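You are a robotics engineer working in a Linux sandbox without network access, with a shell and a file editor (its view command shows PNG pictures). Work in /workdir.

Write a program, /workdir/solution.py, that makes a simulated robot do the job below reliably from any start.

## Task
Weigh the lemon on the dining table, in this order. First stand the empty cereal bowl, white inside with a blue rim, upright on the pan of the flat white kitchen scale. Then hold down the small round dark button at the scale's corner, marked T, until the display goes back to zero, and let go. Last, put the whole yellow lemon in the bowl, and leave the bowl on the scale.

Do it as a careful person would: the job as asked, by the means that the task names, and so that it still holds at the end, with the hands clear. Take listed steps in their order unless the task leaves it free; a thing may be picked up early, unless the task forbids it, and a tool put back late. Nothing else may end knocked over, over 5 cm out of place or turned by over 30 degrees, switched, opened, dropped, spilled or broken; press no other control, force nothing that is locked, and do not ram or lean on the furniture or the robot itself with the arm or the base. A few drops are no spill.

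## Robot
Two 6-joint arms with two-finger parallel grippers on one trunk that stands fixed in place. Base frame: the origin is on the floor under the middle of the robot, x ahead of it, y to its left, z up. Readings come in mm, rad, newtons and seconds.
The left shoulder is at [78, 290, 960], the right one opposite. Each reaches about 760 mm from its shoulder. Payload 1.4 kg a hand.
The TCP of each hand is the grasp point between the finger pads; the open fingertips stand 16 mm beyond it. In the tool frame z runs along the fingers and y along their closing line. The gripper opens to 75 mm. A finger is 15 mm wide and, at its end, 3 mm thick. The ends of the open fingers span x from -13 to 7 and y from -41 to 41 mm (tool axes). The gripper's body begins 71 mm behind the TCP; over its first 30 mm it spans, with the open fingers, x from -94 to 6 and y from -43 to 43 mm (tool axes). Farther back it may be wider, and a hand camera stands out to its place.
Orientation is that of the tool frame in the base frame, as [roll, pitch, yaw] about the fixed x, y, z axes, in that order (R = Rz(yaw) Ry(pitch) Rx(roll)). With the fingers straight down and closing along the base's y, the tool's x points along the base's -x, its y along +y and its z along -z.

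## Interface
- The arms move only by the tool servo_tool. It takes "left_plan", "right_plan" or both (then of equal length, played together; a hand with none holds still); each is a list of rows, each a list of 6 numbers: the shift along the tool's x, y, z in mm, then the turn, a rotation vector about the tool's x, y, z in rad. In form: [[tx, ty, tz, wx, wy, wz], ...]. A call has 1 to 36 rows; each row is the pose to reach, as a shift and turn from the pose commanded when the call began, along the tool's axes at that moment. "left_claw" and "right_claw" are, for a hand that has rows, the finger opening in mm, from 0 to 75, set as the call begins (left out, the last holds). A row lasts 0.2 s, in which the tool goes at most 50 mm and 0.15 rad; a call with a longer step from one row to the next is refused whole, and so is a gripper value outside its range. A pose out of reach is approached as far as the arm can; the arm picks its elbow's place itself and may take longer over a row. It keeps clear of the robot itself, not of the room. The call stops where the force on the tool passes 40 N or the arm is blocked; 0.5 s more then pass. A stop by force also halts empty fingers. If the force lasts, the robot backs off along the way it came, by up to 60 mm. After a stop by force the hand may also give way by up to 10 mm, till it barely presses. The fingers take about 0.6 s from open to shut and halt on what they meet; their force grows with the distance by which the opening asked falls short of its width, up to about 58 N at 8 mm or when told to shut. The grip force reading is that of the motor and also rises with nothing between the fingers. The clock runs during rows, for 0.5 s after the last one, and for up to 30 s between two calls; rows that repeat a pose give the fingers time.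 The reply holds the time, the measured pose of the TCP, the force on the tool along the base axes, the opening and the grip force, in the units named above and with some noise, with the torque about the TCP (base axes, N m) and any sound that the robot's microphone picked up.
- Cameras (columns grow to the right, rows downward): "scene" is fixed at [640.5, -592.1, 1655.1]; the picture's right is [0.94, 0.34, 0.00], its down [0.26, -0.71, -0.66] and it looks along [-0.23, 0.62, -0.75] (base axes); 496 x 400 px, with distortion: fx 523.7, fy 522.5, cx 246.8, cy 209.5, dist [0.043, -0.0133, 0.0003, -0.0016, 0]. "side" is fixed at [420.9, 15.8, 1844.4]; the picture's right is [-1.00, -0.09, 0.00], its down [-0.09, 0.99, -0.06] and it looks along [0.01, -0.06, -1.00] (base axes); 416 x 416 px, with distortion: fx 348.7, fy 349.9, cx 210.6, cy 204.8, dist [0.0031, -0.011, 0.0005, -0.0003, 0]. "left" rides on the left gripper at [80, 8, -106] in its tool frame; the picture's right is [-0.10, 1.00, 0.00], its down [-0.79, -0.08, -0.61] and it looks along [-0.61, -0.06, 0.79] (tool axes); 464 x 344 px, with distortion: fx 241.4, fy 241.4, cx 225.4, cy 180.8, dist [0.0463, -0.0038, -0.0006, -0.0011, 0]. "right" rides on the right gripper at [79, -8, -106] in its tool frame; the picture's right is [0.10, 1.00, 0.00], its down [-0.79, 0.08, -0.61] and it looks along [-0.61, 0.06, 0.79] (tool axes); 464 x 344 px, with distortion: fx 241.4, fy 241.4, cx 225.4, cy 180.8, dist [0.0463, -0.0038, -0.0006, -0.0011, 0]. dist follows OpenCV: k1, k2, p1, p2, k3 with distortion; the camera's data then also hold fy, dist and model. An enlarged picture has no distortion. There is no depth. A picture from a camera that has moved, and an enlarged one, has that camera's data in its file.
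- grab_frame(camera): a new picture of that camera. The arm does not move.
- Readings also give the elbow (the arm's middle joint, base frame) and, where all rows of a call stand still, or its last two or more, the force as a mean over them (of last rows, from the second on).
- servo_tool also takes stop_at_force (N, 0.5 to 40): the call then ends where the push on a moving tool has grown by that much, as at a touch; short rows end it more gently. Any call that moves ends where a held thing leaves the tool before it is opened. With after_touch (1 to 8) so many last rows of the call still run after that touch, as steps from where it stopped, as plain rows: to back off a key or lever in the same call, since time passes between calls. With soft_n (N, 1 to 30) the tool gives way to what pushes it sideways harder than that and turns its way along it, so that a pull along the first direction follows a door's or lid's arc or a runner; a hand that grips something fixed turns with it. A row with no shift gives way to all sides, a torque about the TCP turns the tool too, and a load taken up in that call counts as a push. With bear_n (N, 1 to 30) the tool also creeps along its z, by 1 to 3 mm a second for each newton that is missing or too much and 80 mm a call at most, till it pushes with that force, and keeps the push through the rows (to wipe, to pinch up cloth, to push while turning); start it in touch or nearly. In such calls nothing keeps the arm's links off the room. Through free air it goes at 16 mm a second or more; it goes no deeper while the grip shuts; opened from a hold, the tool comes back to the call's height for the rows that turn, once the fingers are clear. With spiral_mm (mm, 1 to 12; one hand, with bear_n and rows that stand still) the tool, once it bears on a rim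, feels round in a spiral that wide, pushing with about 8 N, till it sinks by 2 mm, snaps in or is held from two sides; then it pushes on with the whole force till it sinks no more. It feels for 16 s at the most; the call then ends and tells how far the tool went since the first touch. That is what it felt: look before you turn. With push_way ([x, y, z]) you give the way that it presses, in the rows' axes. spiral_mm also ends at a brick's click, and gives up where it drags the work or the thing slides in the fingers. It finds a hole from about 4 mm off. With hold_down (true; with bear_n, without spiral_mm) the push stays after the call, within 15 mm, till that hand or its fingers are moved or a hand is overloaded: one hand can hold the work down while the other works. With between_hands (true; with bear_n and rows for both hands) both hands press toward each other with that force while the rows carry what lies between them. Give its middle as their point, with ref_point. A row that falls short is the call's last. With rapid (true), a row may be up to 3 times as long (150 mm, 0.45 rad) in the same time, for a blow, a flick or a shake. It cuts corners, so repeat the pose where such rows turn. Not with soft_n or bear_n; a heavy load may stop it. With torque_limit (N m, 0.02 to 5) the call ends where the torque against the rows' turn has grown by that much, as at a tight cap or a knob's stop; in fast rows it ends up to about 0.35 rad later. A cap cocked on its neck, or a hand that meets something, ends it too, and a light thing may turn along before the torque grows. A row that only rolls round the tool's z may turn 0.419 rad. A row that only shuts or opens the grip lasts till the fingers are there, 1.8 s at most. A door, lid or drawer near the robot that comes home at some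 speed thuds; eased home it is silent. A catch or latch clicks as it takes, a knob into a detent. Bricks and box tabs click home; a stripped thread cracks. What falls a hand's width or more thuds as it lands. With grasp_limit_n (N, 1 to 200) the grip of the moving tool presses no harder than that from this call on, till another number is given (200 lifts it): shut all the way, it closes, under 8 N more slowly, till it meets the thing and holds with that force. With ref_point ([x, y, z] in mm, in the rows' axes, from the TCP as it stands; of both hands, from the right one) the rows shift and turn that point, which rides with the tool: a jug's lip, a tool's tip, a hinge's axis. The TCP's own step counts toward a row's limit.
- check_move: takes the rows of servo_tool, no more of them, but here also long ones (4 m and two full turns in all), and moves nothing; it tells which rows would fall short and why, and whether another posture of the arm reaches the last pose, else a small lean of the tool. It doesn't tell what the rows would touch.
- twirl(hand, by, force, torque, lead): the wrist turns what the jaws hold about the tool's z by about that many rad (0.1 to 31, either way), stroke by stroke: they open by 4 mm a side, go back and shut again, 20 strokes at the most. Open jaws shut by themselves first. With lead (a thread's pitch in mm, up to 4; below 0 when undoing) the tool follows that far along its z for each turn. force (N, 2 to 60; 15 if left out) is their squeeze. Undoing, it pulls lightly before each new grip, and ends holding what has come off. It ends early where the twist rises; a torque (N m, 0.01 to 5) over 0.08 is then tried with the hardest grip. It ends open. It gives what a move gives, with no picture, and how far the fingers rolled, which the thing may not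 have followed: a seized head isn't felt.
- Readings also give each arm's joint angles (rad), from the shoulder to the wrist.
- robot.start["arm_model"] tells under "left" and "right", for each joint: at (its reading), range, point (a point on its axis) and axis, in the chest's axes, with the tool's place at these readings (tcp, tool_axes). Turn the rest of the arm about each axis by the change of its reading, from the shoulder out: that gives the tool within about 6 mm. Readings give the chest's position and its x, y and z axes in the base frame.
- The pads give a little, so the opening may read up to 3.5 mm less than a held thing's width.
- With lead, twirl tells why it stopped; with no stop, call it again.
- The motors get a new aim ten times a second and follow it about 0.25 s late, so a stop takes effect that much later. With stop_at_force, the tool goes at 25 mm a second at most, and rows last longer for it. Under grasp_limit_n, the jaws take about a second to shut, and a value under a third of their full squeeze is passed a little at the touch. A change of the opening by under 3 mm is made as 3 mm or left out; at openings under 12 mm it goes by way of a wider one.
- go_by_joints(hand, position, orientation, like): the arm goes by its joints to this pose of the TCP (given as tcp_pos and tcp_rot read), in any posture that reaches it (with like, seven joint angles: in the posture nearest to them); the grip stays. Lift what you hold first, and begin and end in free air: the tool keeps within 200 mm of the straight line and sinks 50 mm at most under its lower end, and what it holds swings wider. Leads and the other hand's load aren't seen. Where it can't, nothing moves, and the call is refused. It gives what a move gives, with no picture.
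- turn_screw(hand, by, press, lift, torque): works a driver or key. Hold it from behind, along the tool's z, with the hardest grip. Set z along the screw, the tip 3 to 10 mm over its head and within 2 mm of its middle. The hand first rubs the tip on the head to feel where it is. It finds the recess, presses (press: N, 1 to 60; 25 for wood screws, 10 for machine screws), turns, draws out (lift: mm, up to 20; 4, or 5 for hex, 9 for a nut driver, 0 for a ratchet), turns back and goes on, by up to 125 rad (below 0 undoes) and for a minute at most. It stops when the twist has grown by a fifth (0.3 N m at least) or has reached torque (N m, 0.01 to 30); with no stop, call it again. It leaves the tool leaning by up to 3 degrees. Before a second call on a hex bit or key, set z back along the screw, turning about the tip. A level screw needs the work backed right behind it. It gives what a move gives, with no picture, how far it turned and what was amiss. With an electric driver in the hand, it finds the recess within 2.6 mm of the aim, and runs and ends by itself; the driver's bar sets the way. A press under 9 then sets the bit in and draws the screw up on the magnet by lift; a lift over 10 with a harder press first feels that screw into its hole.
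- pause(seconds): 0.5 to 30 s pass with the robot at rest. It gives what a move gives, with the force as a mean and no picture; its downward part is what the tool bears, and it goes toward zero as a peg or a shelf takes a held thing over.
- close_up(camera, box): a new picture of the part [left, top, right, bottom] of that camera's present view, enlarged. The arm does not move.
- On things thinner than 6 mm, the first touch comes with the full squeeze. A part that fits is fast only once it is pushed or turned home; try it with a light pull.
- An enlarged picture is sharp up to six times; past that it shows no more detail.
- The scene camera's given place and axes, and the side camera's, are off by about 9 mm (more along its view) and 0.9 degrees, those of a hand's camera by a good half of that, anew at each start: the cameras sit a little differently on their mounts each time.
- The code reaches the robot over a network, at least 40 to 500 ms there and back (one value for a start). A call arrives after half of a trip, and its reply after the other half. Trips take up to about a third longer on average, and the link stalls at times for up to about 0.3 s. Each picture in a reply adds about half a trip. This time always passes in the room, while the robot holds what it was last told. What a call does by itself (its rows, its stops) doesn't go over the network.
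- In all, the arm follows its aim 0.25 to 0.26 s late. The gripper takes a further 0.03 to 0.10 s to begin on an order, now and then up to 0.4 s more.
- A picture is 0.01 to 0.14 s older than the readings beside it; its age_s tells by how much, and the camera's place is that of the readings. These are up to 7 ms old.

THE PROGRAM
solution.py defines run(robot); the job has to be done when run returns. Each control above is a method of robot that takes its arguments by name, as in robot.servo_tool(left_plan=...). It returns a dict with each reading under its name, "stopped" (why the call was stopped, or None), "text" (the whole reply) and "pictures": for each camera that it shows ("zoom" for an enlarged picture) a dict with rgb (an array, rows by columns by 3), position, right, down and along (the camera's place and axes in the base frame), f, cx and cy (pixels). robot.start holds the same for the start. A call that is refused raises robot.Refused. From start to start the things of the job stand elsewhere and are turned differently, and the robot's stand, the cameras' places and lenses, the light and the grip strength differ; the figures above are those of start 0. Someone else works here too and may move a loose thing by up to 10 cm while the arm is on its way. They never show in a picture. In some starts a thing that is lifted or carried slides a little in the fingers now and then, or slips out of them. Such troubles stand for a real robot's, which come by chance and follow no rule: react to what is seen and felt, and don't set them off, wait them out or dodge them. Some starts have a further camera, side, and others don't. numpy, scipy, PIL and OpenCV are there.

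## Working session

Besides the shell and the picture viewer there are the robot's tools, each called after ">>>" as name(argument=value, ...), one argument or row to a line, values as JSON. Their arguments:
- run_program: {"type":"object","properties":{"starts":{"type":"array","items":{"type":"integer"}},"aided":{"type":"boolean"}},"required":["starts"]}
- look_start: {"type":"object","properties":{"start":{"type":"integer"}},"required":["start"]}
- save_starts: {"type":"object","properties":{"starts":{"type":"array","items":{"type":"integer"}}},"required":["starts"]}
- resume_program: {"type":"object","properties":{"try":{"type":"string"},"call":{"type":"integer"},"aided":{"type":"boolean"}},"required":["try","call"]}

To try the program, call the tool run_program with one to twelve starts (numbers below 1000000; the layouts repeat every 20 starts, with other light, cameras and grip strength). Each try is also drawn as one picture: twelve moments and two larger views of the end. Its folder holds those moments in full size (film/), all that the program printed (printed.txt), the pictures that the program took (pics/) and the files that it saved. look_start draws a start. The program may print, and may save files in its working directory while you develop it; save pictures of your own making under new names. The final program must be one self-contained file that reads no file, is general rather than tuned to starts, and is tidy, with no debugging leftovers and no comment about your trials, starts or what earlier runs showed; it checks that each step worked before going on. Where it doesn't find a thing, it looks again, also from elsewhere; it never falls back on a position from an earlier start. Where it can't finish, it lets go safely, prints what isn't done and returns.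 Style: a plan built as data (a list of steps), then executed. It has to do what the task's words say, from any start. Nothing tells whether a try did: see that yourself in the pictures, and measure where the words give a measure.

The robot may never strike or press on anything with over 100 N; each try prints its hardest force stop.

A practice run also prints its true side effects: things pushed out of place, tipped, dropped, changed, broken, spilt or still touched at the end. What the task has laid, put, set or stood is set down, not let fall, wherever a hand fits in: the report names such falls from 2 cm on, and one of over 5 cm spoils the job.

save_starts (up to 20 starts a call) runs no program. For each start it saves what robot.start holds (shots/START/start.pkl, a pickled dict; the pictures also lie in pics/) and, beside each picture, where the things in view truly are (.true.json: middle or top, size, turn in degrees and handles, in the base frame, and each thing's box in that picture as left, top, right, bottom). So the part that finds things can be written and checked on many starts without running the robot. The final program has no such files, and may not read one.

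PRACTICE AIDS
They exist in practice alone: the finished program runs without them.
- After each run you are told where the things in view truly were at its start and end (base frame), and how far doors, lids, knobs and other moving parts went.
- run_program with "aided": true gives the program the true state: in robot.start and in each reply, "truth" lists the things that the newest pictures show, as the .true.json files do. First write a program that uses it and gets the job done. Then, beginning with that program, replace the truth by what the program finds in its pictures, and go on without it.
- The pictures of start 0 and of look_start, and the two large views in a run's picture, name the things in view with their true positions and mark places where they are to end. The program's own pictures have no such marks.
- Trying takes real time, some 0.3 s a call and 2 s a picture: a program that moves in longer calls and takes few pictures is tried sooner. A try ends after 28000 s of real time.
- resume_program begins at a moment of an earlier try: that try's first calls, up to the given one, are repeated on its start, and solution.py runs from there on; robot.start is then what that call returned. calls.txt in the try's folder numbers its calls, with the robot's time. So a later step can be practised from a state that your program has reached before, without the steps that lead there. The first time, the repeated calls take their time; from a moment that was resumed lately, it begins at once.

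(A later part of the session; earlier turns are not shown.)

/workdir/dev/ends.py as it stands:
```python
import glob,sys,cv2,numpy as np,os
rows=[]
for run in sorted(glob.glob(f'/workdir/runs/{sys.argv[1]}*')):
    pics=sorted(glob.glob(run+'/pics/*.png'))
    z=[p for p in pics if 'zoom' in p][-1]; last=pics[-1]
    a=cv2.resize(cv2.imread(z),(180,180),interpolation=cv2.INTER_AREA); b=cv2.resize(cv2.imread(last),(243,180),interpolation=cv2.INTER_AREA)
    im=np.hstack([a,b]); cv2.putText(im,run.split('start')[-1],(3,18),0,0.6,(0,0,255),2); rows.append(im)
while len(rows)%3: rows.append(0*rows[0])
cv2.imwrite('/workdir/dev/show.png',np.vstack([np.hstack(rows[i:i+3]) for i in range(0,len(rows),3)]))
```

View /workdir/dev/show.png

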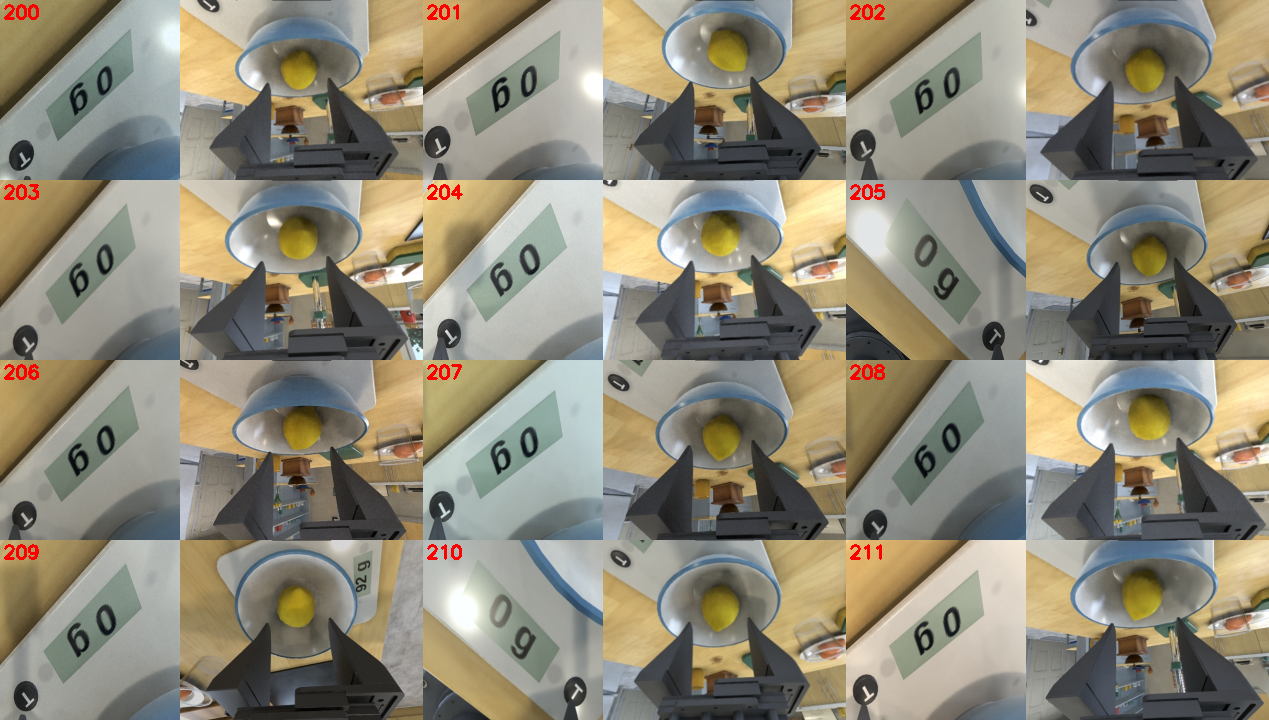

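View /workdir/runs/024_start203/film.png

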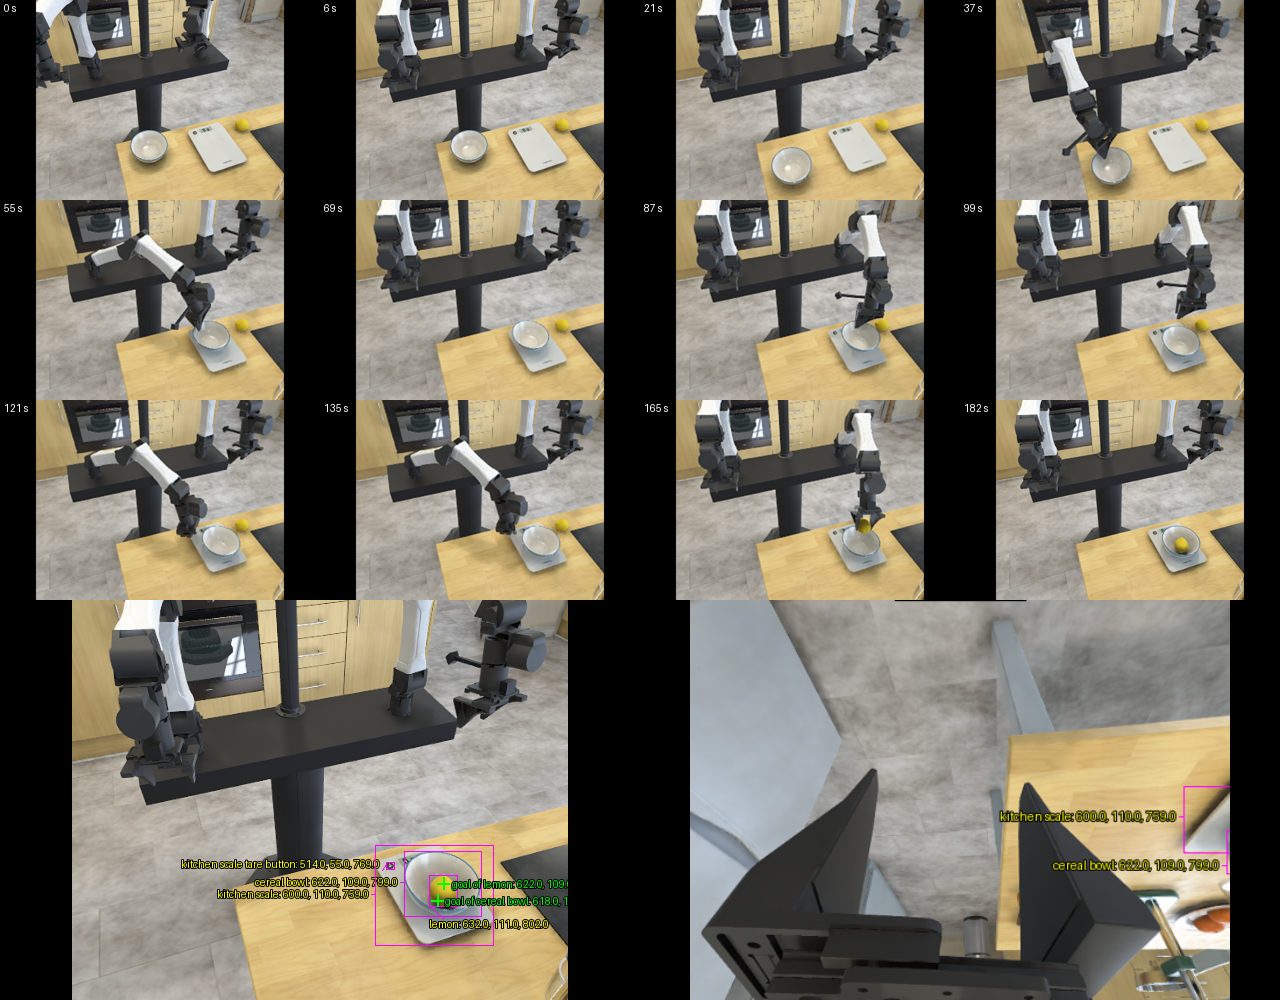

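>>> run_program(
  starts=[212,213,214,215,216,217,218,219,1340,2563,7785,90411],
  aided=false,
)

```text
start 212: the program ran to its end; ended at 166 s after 90 calls; force stops 0; side effects: none; picture: runs/025_start212/film.png
truly, at the start (base frame, mm): cereal bowl middle [549.0, -162.0, 781.0], turned 115.0 degrees; kitchen scale pan top [618.0, 60.0, 768.0], turned -90.0 degrees; kitchen scale tare button middle [514.0, 5.0, 769.0], slid to -0.0 (shut 0.0, open 2.0); lemon middle [518.0, 249.0, 777.0]; kitchen scale middle [600.0, 60.0, 759.0], turned -90.0 degrees
truly, at the end (base frame, mm): cereal bowl middle [608.0, 59.0, 799.0], turned 115.0 degrees; kitchen scale pan top [618.0, 60.0, 768.0], turned -90.0 degrees; kitchen scale tare button middle [514.0, 5.0, 769.0], slid to -0.0 (shut 0.0, open 2.0); lemon middle [608.0, 61.0, 802.0]
truly, parts that move: kitchen scale tare button slides from 0 (shut) to 2 (open) mm: -0 at the start, -0 to 2 on the way, -0 at the end
Done: the lemon is being weighed.

start 213: the program ran to its end; ended at 131 s after 90 calls; force stops 0; side effects: none; picture: runs/025_start213/film.png
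truly, at the start (base frame, mm): cereal bowl middle [527.0, -169.0, 781.0], turned 85.0 degrees; kitchen scale pan top [568.0, 60.0, 768.0], turned -90.0 degrees; kitchen scale tare button middle [464.0, 5.0, 769.0], slid to -0.0 (shut 0.0, open 2.0); lemon middle [447.0, 187.0, 777.0]; kitchen scale middle [550.0, 60.0, 759.0], turned -90.0 degrees
truly, at the end (base frame, mm): cereal bowl middle [565.0, 61.0, 799.0], turned 111.0 degrees; kitchen scale pan top [568.0, 60.0, 768.0], turned -90.0 degrees; kitchen scale tare button middle [464.0, 5.0, 769.0], slid to -0.0 (shut 0.0, open 2.0); lemon middle [572.0, 51.0, 802.0]; kitchen scale middle [550.0, 60.0, 759.0], turned -90.0 degrees; slate mat middle [657.0, 426.0, 753.0], turned 178.0 degrees
truly, parts that move: kitchen scale tare button slides from 0 (shut) to 2 (open) mm: -0 at the start, -0 to 2 on the way, -0 at the end
Done: the lemon is being weighed.

start 214: the program ran to its end; ended at 191 s after 103 calls; force stops 0; side effects: none; picture: runs/025_start214/film.png
truly, at the start (base frame, mm): cereal bowl middle [528.0, -212.0, 781.0], turned -106.0 degrees; kitchen scale pan top [618.0, 10.0, 768.0], turned -90.0 degrees; kitchen scale tare button middle [514.0, -45.0, 769.0], slid to -0.0 (shut 0.0, open 2.0); lemon middle [505.0, 223.0, 777.0]; kitchen scale middle [600.0, 10.0, 759.0], turned -90.0 degrees
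truly, at the end (base frame, mm): cereal bowl middle [613.0, 8.0, 799.0], turned -84.0 degrees; kitchen scale pan top [618.0, 10.0, 768.0], turned -90.0 degrees; kitchen scale tare button middle [514.0, -45.0, 769.0], slid to -0.0 (shut 0.0, open 2.0); lemon middle [634.0, 1.0, 802.0]
truly, parts that move: kitchen scale tare button slides from 0 (shut) to 2 (open) mm: -0 at the start, -0 to 2 on the way, -0 at the end
Done: the lemon is being weighed.

start 215: the program ran to its end; ended at 129 s after 89 calls; force stops 0; side effects: none; picture: runs/025_start215/film.png
truly, at the start (base frame, mm): cereal bowl middle [472.0, -274.0, 781.0], turned 0.0 degrees; kitchen scale pan top [568.0, 60.0, 768.0], turned -90.0 degrees; kitchen scale tare button middle [464.0, 5.0, 769.0], slid to -0.0 (shut 0.0, open 2.0); lemon middle [461.0, 316.0, 777.0]; kitchen scale middle [550.0, 60.0, 759.0], turned -90.0 degrees
truly, at the end (base frame, mm): cereal bowl middle [564.0, 59.0, 799.0], turned 39.0 degrees; kitchen scale pan top [568.0, 60.0, 768.0], turned -90.0 degrees; kitchen scale tare button middle [464.0, 5.0, 769.0], slid to -0.0 (shut 0.0, open 2.0); lemon middle [578.0, 50.0, 802.0]; slate mat middle [657.0, 426.0, 753.0], turned 178.0 degrees; kitchen scale middle [550.0, 60.0, 759.0], turned -90.0 degrees
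truly, parts that move: kitchen scale tare button slides from 0 (shut) to 2 (open) mm: -0 at the start, -0 to 2 on the way, -0 at the end
Done: the lemon is being weighed.

start 216: the program ran to its end; ended at 154 s after 95 calls; force stops 0; side effects: none; picture: runs/025_start216/film.png
truly, at the start (base frame, mm): cereal bowl middle [633.0, -125.0, 781.0], turned -93.0 degrees; kitchen scale pan top [568.0, 60.0, 768.0], turned -90.0 degrees; kitchen scale tare button middle [464.0, 5.0, 769.0], slid to -0.0 (shut 0.0, open 2.0); lemon middle [486.0, 187.0, 777.0]; kitchen scale middle [550.0, 60.0, 759.0], turned -90.0 degrees
truly, at the end (base frame, mm): cereal bowl middle [566.0, 60.0, 799.0], turned -65.0 degrees; kitchen scale pan top [568.0, 60.0, 768.0], turned -90.0 degrees; kitchen scale tare button middle [464.0, 5.0, 769.0], slid to -0.0 (shut 0.0, open 2.0); lemon middle [586.0, 58.0, 802.0]; slate mat middle [657.0, 426.0, 753.0], turned 178.0 degrees; kitchen scale middle [550.0, 60.0, 759.0], turned -90.0 degrees
truly, parts that move: kitchen scale tare button slides from 0 (shut) to 2 (open) mm: -0 at the start, -0 to 2 on the way, -0 at the end; hand coffee mill crank turns from 0 (shut) to 360 (open) degrees: -0 at the start, -0 to -0 on the way, -0 at the end
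Done: the lemon is being weighed.

start 217: the program ran to its end; ended at 137 s after 88 calls; force stops 0; side effects: none; picture: runs/025_start217/film.png
truly, at the start (base frame, mm): cereal bowl middle [573.0, -144.0, 781.0], turned 68.0 degrees; kitchen scale pan top [568.0, 60.0, 768.0], turned -90.0 degrees; kitchen scale tare button middle [464.0, 5.0, 769.0], slid to -0.0 (shut 0.0, open 2.0); lemon middle [481.0, 218.0, 777.0]; kitchen scale middle [550.0, 60.0, 759.0], turned -90.0 degrees
truly, at the end (base frame, mm): cereal bowl middle [566.0, 60.0, 799.0], turned 89.0 degrees; kitchen scale pan top [568.0, 60.0, 768.0], turned -90.0 degrees; kitchen scale tare button middle [464.0, 5.0, 769.0], slid to -0.0 (shut 0.0, open 2.0); lemon middle [567.0, 61.0, 802.0]; slate mat middle [657.0, 426.0, 753.0], turned 178.0 degrees; kitchen scale middle [550.0, 60.0, 759.0], turned -90.0 degrees
truly, parts that move: kitchen scale tare button slides from 0 (shut) to 2 (open) mm: -0 at the start, -0 to 2 on the way, -0 at the end
Done: the lemon is being weighed.

start 218: the program ran to its end; ended at 135 s after 86 calls; force stops 0; side effects: none; picture: runs/025_start218/film.png
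truly, at the start (base frame, mm): cereal bowl middle [600.0, -202.0, 781.0], turned -63.0 degrees; kitchen scale pan top [568.0, 10.0, 768.0], turned -90.0 degrees; kitchen scale tare button middle [464.0, -45.0, 769.0], slid to -0.0 (shut 0.0, open 2.0); lemon middle [461.0, 287.0, 777.0]; kitchen scale middle [550.0, 10.0, 759.0], turned -90.0 degrees
truly, at the end (base frame, mm): cereal bowl middle [570.0, 12.0, 799.0], turned -50.0 degrees; kitchen scale pan top [568.0, 10.0, 768.0], turned -90.0 degrees; kitchen scale tare button middle [464.0, -45.0, 769.0], slid to -0.0 (shut 0.0, open 2.0); lemon middle [578.0, 10.0, 802.0]; slate mat middle [657.0, 376.0, 753.0], turned 178.0 degrees
truly, parts that move: kitchen scale tare button slides from 0 (shut) to 2 (open) mm: -0 at the start, -0 to 2 on the way, -0 at the end
Done: the lemon is being weighed.

start 219: the program ran to its end; ended at 167 s after 93 calls; force stops 0; side effects: none; picture: runs/025_start219/film.png
truly, at the start (base frame, mm): cereal bowl middle [593.0, -250.0, 781.0], turned 115.0 degrees; kitchen scale pan top [518.0, 60.0, 768.0], turned -90.0 degrees; kitchen scale tare button middle [414.0, 5.0, 769.0], slid to -0.0 (shut 0.0, open 2.0); lemon middle [388.0, 193.0, 777.0]; kitchen scale middle [500.0, 60.0, 759.0], turned -90.0 degrees
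truly, at the end (base frame, mm): cereal bowl middle [519.0, 63.0, 799.0], turned 140.0 degrees; kitchen scale pan top [518.0, 60.0, 768.0], turned -90.0 degrees; kitchen scale tare button middle [414.0, 5.0, 769.0], slid to -0.0 (shut 0.0, open 2.0); lemon middle [533.0, 60.0, 802.0]; slate mat middle [607.0, 426.0, 753.0], turned 178.0 degrees; kitchen scale middle [500.0, 60.0, 759.0], turned -90.0 degrees
truly, parts that move: kitchen scale tare button slides from 0 (shut) to 2 (open) mm: -0 at the start, -0 to 2 on the way, -0 at the end; hand coffee mill crank turns from 0 (shut) to 360 (open) degrees: -0 at the start, -0 to -0 on the way, -0 at the end
Done: the lemon is being weighed.

start 1340: the program ran to its end; ended at 163 s after 90 calls; force stops 0; side effects: none; picture: runs/025_start1340/film.png
truly, at the start (base frame, mm): cereal bowl middle [533.0, -182.0, 781.0], turned 87.0 degrees; kitchen scale pan top [618.0, 60.0, 768.0], turned -90.0 degrees; kitchen scale tare button middle [514.0, 5.0, 769.0], slid to -0.0 (shut 0.0, open 2.0); lemon middle [515.0, 315.0, 777.0]; kitchen scale middle [600.0, 60.0, 759.0], turned -90.0 degrees
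truly, at the end (base frame, mm): cereal bowl middle [624.0, 63.0, 799.0], turned 121.0 degrees; kitchen scale pan top [618.0, 60.0, 768.0], turned -90.0 degrees; kitchen scale tare button middle [514.0, 5.0, 769.0], slid to -0.0 (shut 0.0, open 2.0); lemon middle [639.0, 55.0, 802.0]
truly, parts that move: kitchen scale tare button slides from 0 (shut) to 2 (open) mm: -0 at the start, -0 to 2 on the way, -0 at the end
Done: the lemon is being weighed.

start 2563: the program ran to its end; ended at 123 s after 83 calls; force stops 0; side effects: none; picture: runs/025_start2563/film.png
truly, at the start (base frame, mm): cereal bowl middle [536.0, -165.0, 781.0], turned -43.0 degrees; kitchen scale pan top [618.0, 110.0, 768.0], turned -90.0 degrees; kitchen scale tare button middle [514.0, 55.0, 769.0], slid to -0.0 (shut 0.0, open 2.0); lemon middle [547.0, 274.0, 777.0]; kitchen scale middle [600.0, 110.0, 759.0], turned -90.0 degrees
truly, at the end (base frame, mm): cereal bowl middle [620.0, 111.0, 799.0], turned -37.0 degrees; kitchen scale pan top [618.0, 110.0, 768.0], turned -90.0 degrees; kitchen scale tare button middle [514.0, 55.0, 769.0], slid to -0.0 (shut 0.0, open 2.0); lemon middle [626.0, 116.0, 802.0]; kitchen scale middle [600.0, 110.0, 759.0], turned -90.0 degrees
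truly, parts that move: kitchen scale tare button slides from 0 (shut) to 2 (open) mm: -0 at the start, -0 to 2 on the way, -0 at the end
Done: the lemon is being weighed.

start 7785: the program ran to its end; ended at 191 s after 122 calls; force stops 0; side effects: none; picture: runs/025_start7785/film.png
truly, at the start (base frame, mm): cereal bowl middle [591.0, -145.0, 781.0], turned -64.0 degrees; kitchen scale pan top [618.0, 110.0, 768.0], turned -90.0 degrees; kitchen scale tare button middle [514.0, 55.0, 769.0], slid to -0.0 (shut 0.0, open 2.0); lemon middle [484.0, 315.0, 777.0]; kitchen scale middle [600.0, 110.0, 759.0], turned -90.0 degrees
truly, at the end (base frame, mm): cereal bowl middle [620.0, 109.0, 799.0], turned -62.0 degrees; kitchen scale pan top [618.0, 110.0, 768.0], turned -90.0 degrees; kitchen scale tare button middle [514.0, 55.0, 769.0], slid to -0.0 (shut 0.0, open 2.0); lemon middle [627.0, 104.0, 802.0]; kitchen scale middle [600.0, 110.0, 759.0], turned -90.0 degrees
truly, parts that move: kitchen scale tare button slides from 0 (shut) to 2 (open) mm: -0 at the start, -0 to 2 on the way, -0 at the end
Setback in 'stand the bowl on the scale': the result is not as it should be
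Done: the lemon is being weighed.

start 90411: the program ran to its end; ended at 152 s after 100 calls; force stops 0; side effects: none; picture: runs/025_start90411/film.png
truly, at the start (base frame, mm): cereal bowl middle [647.0, -144.0, 781.0], turned -153.0 degrees; kitchen scale pan top [618.0, 60.0, 768.0], turned -90.0 degrees; kitchen scale tare button middle [514.0, 5.0, 769.0], slid to -0.0 (shut 0.0, open 2.0); lemon middle [622.0, 189.0, 777.0]; kitchen scale middle [600.0, 60.0, 759.0], turned -90.0 degrees
truly, at the end (base frame, mm): cereal bowl middle [621.0, 63.0, 799.0], turned -122.0 degrees; kitchen scale pan top [618.0, 60.0, 768.0], turned -90.0 degrees; kitchen scale tare button middle [514.0, 5.0, 769.0], slid to -0.0 (shut 0.0, open 2.0); lemon middle [628.0, 60.0, 802.0]
truly, parts that move: kitchen scale tare button slides from 0 (shut) to 2 (open) mm: -0 at the start, -0 to 2 on the way, -0 at the end; nut cracker lever turns from -65 (shut) to 6 (open) degrees: -65 at the start, -65 to -65 on the way, -65 at the end
Done: the lemon is being weighed.
```

```bash
cd /workdir && python dev/ends.py 025; python - <<'E'
import cv2,glob,numpy as np
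f=cv2.imread('/workdir/runs/025_start7785/film.png')[:600]
s=cv2.imread('/workdir/dev/show.png')
w=max(f.shape[1],s.shape[1]); pad=lambda i:np.pad(i,((0,0),(0,w-i.shape[1]),(0,0)))
cv2.imwrite('/workdir/dev/show.png',np.vstack([pad(s),pad(f)]))
E
ls runs/025_start7785/pics | grep png | tr '\n' ' '; cmp solution.py dev/final_v1.py && echo same
```

```text
000_left.png 000_right.png 000_scene.png 000_side.png 003_scene.png 004_zoom.png 005_side.png 006_zoom.png 007_scene.png 008_zoom.png 009_scene.png 010_zoom.png 012_left.png 016_left.png 018_left.png 024_right.png 027_right.png 030_right.png 039_right.png 042_right.png 043_right.png 053_right.png 057_left.png 061_left.png 064_left.png 073_left.png 075_left.png 076_left.png 087_left.png 093_right.png 095_right.png 106_right.png 107_zoom.png 109_right.png 110_zoom.png 115_right.png 116_zoom.png 122_left.png 124_left.png 130_left.png 134_left.png 135_left.png 143_left.png 144_left.png same
```

View /workdir/dev/show.png

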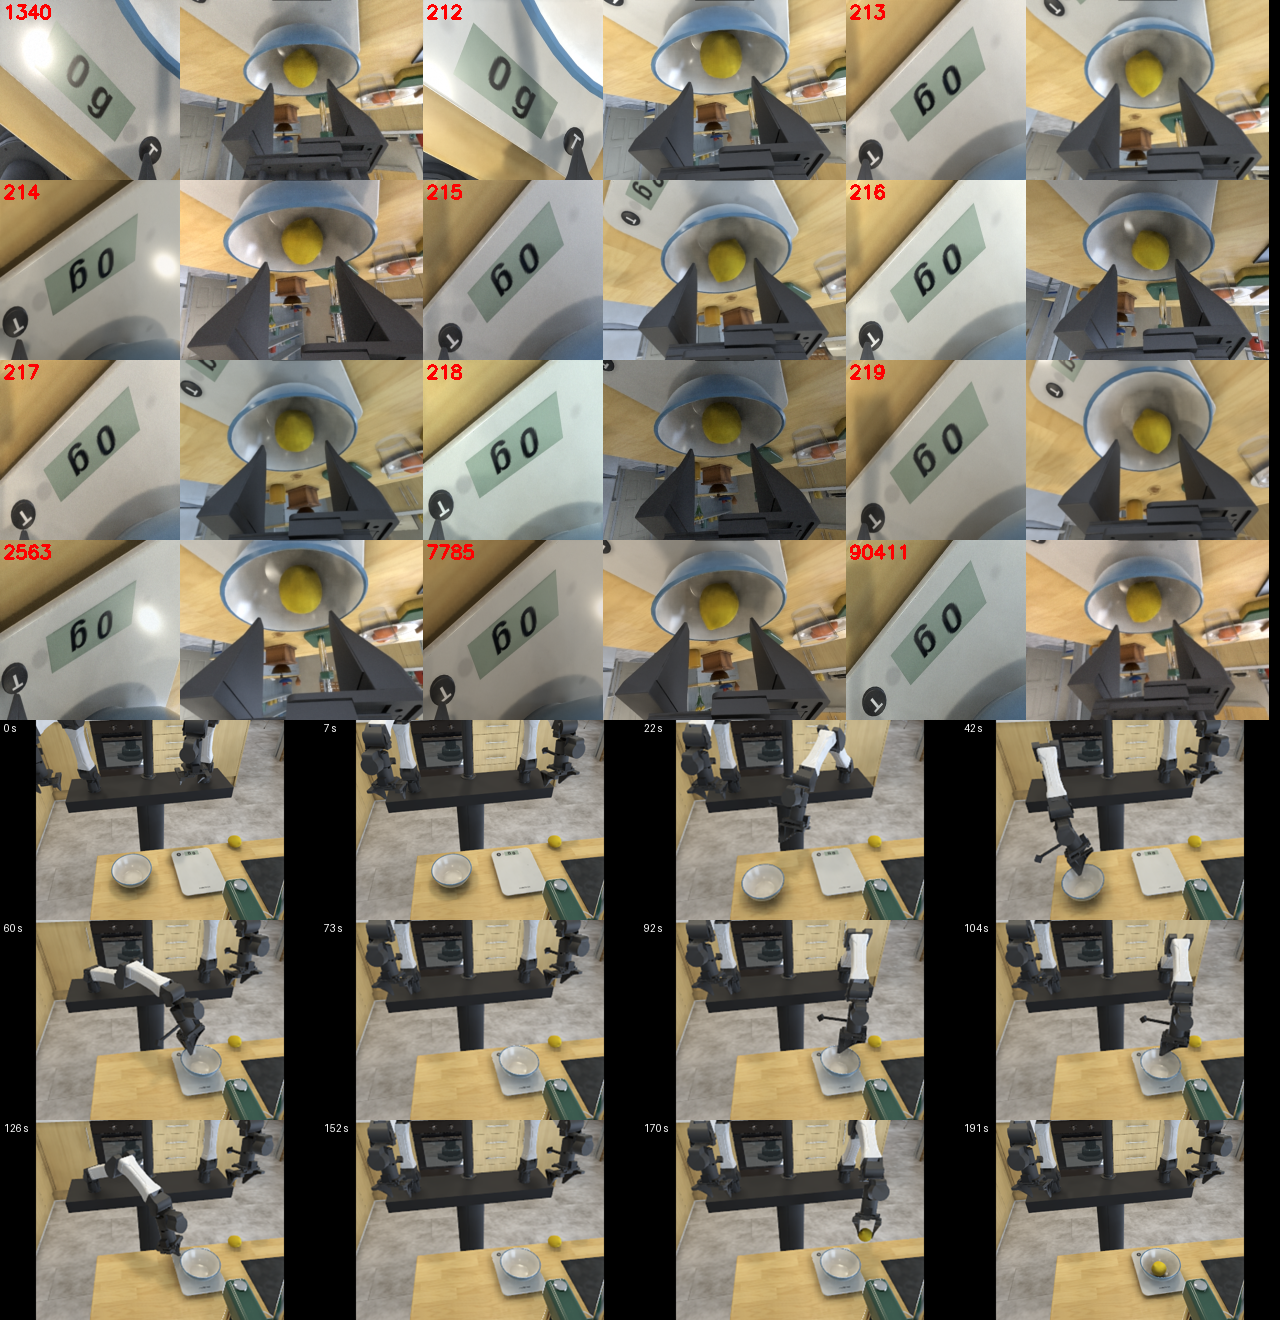

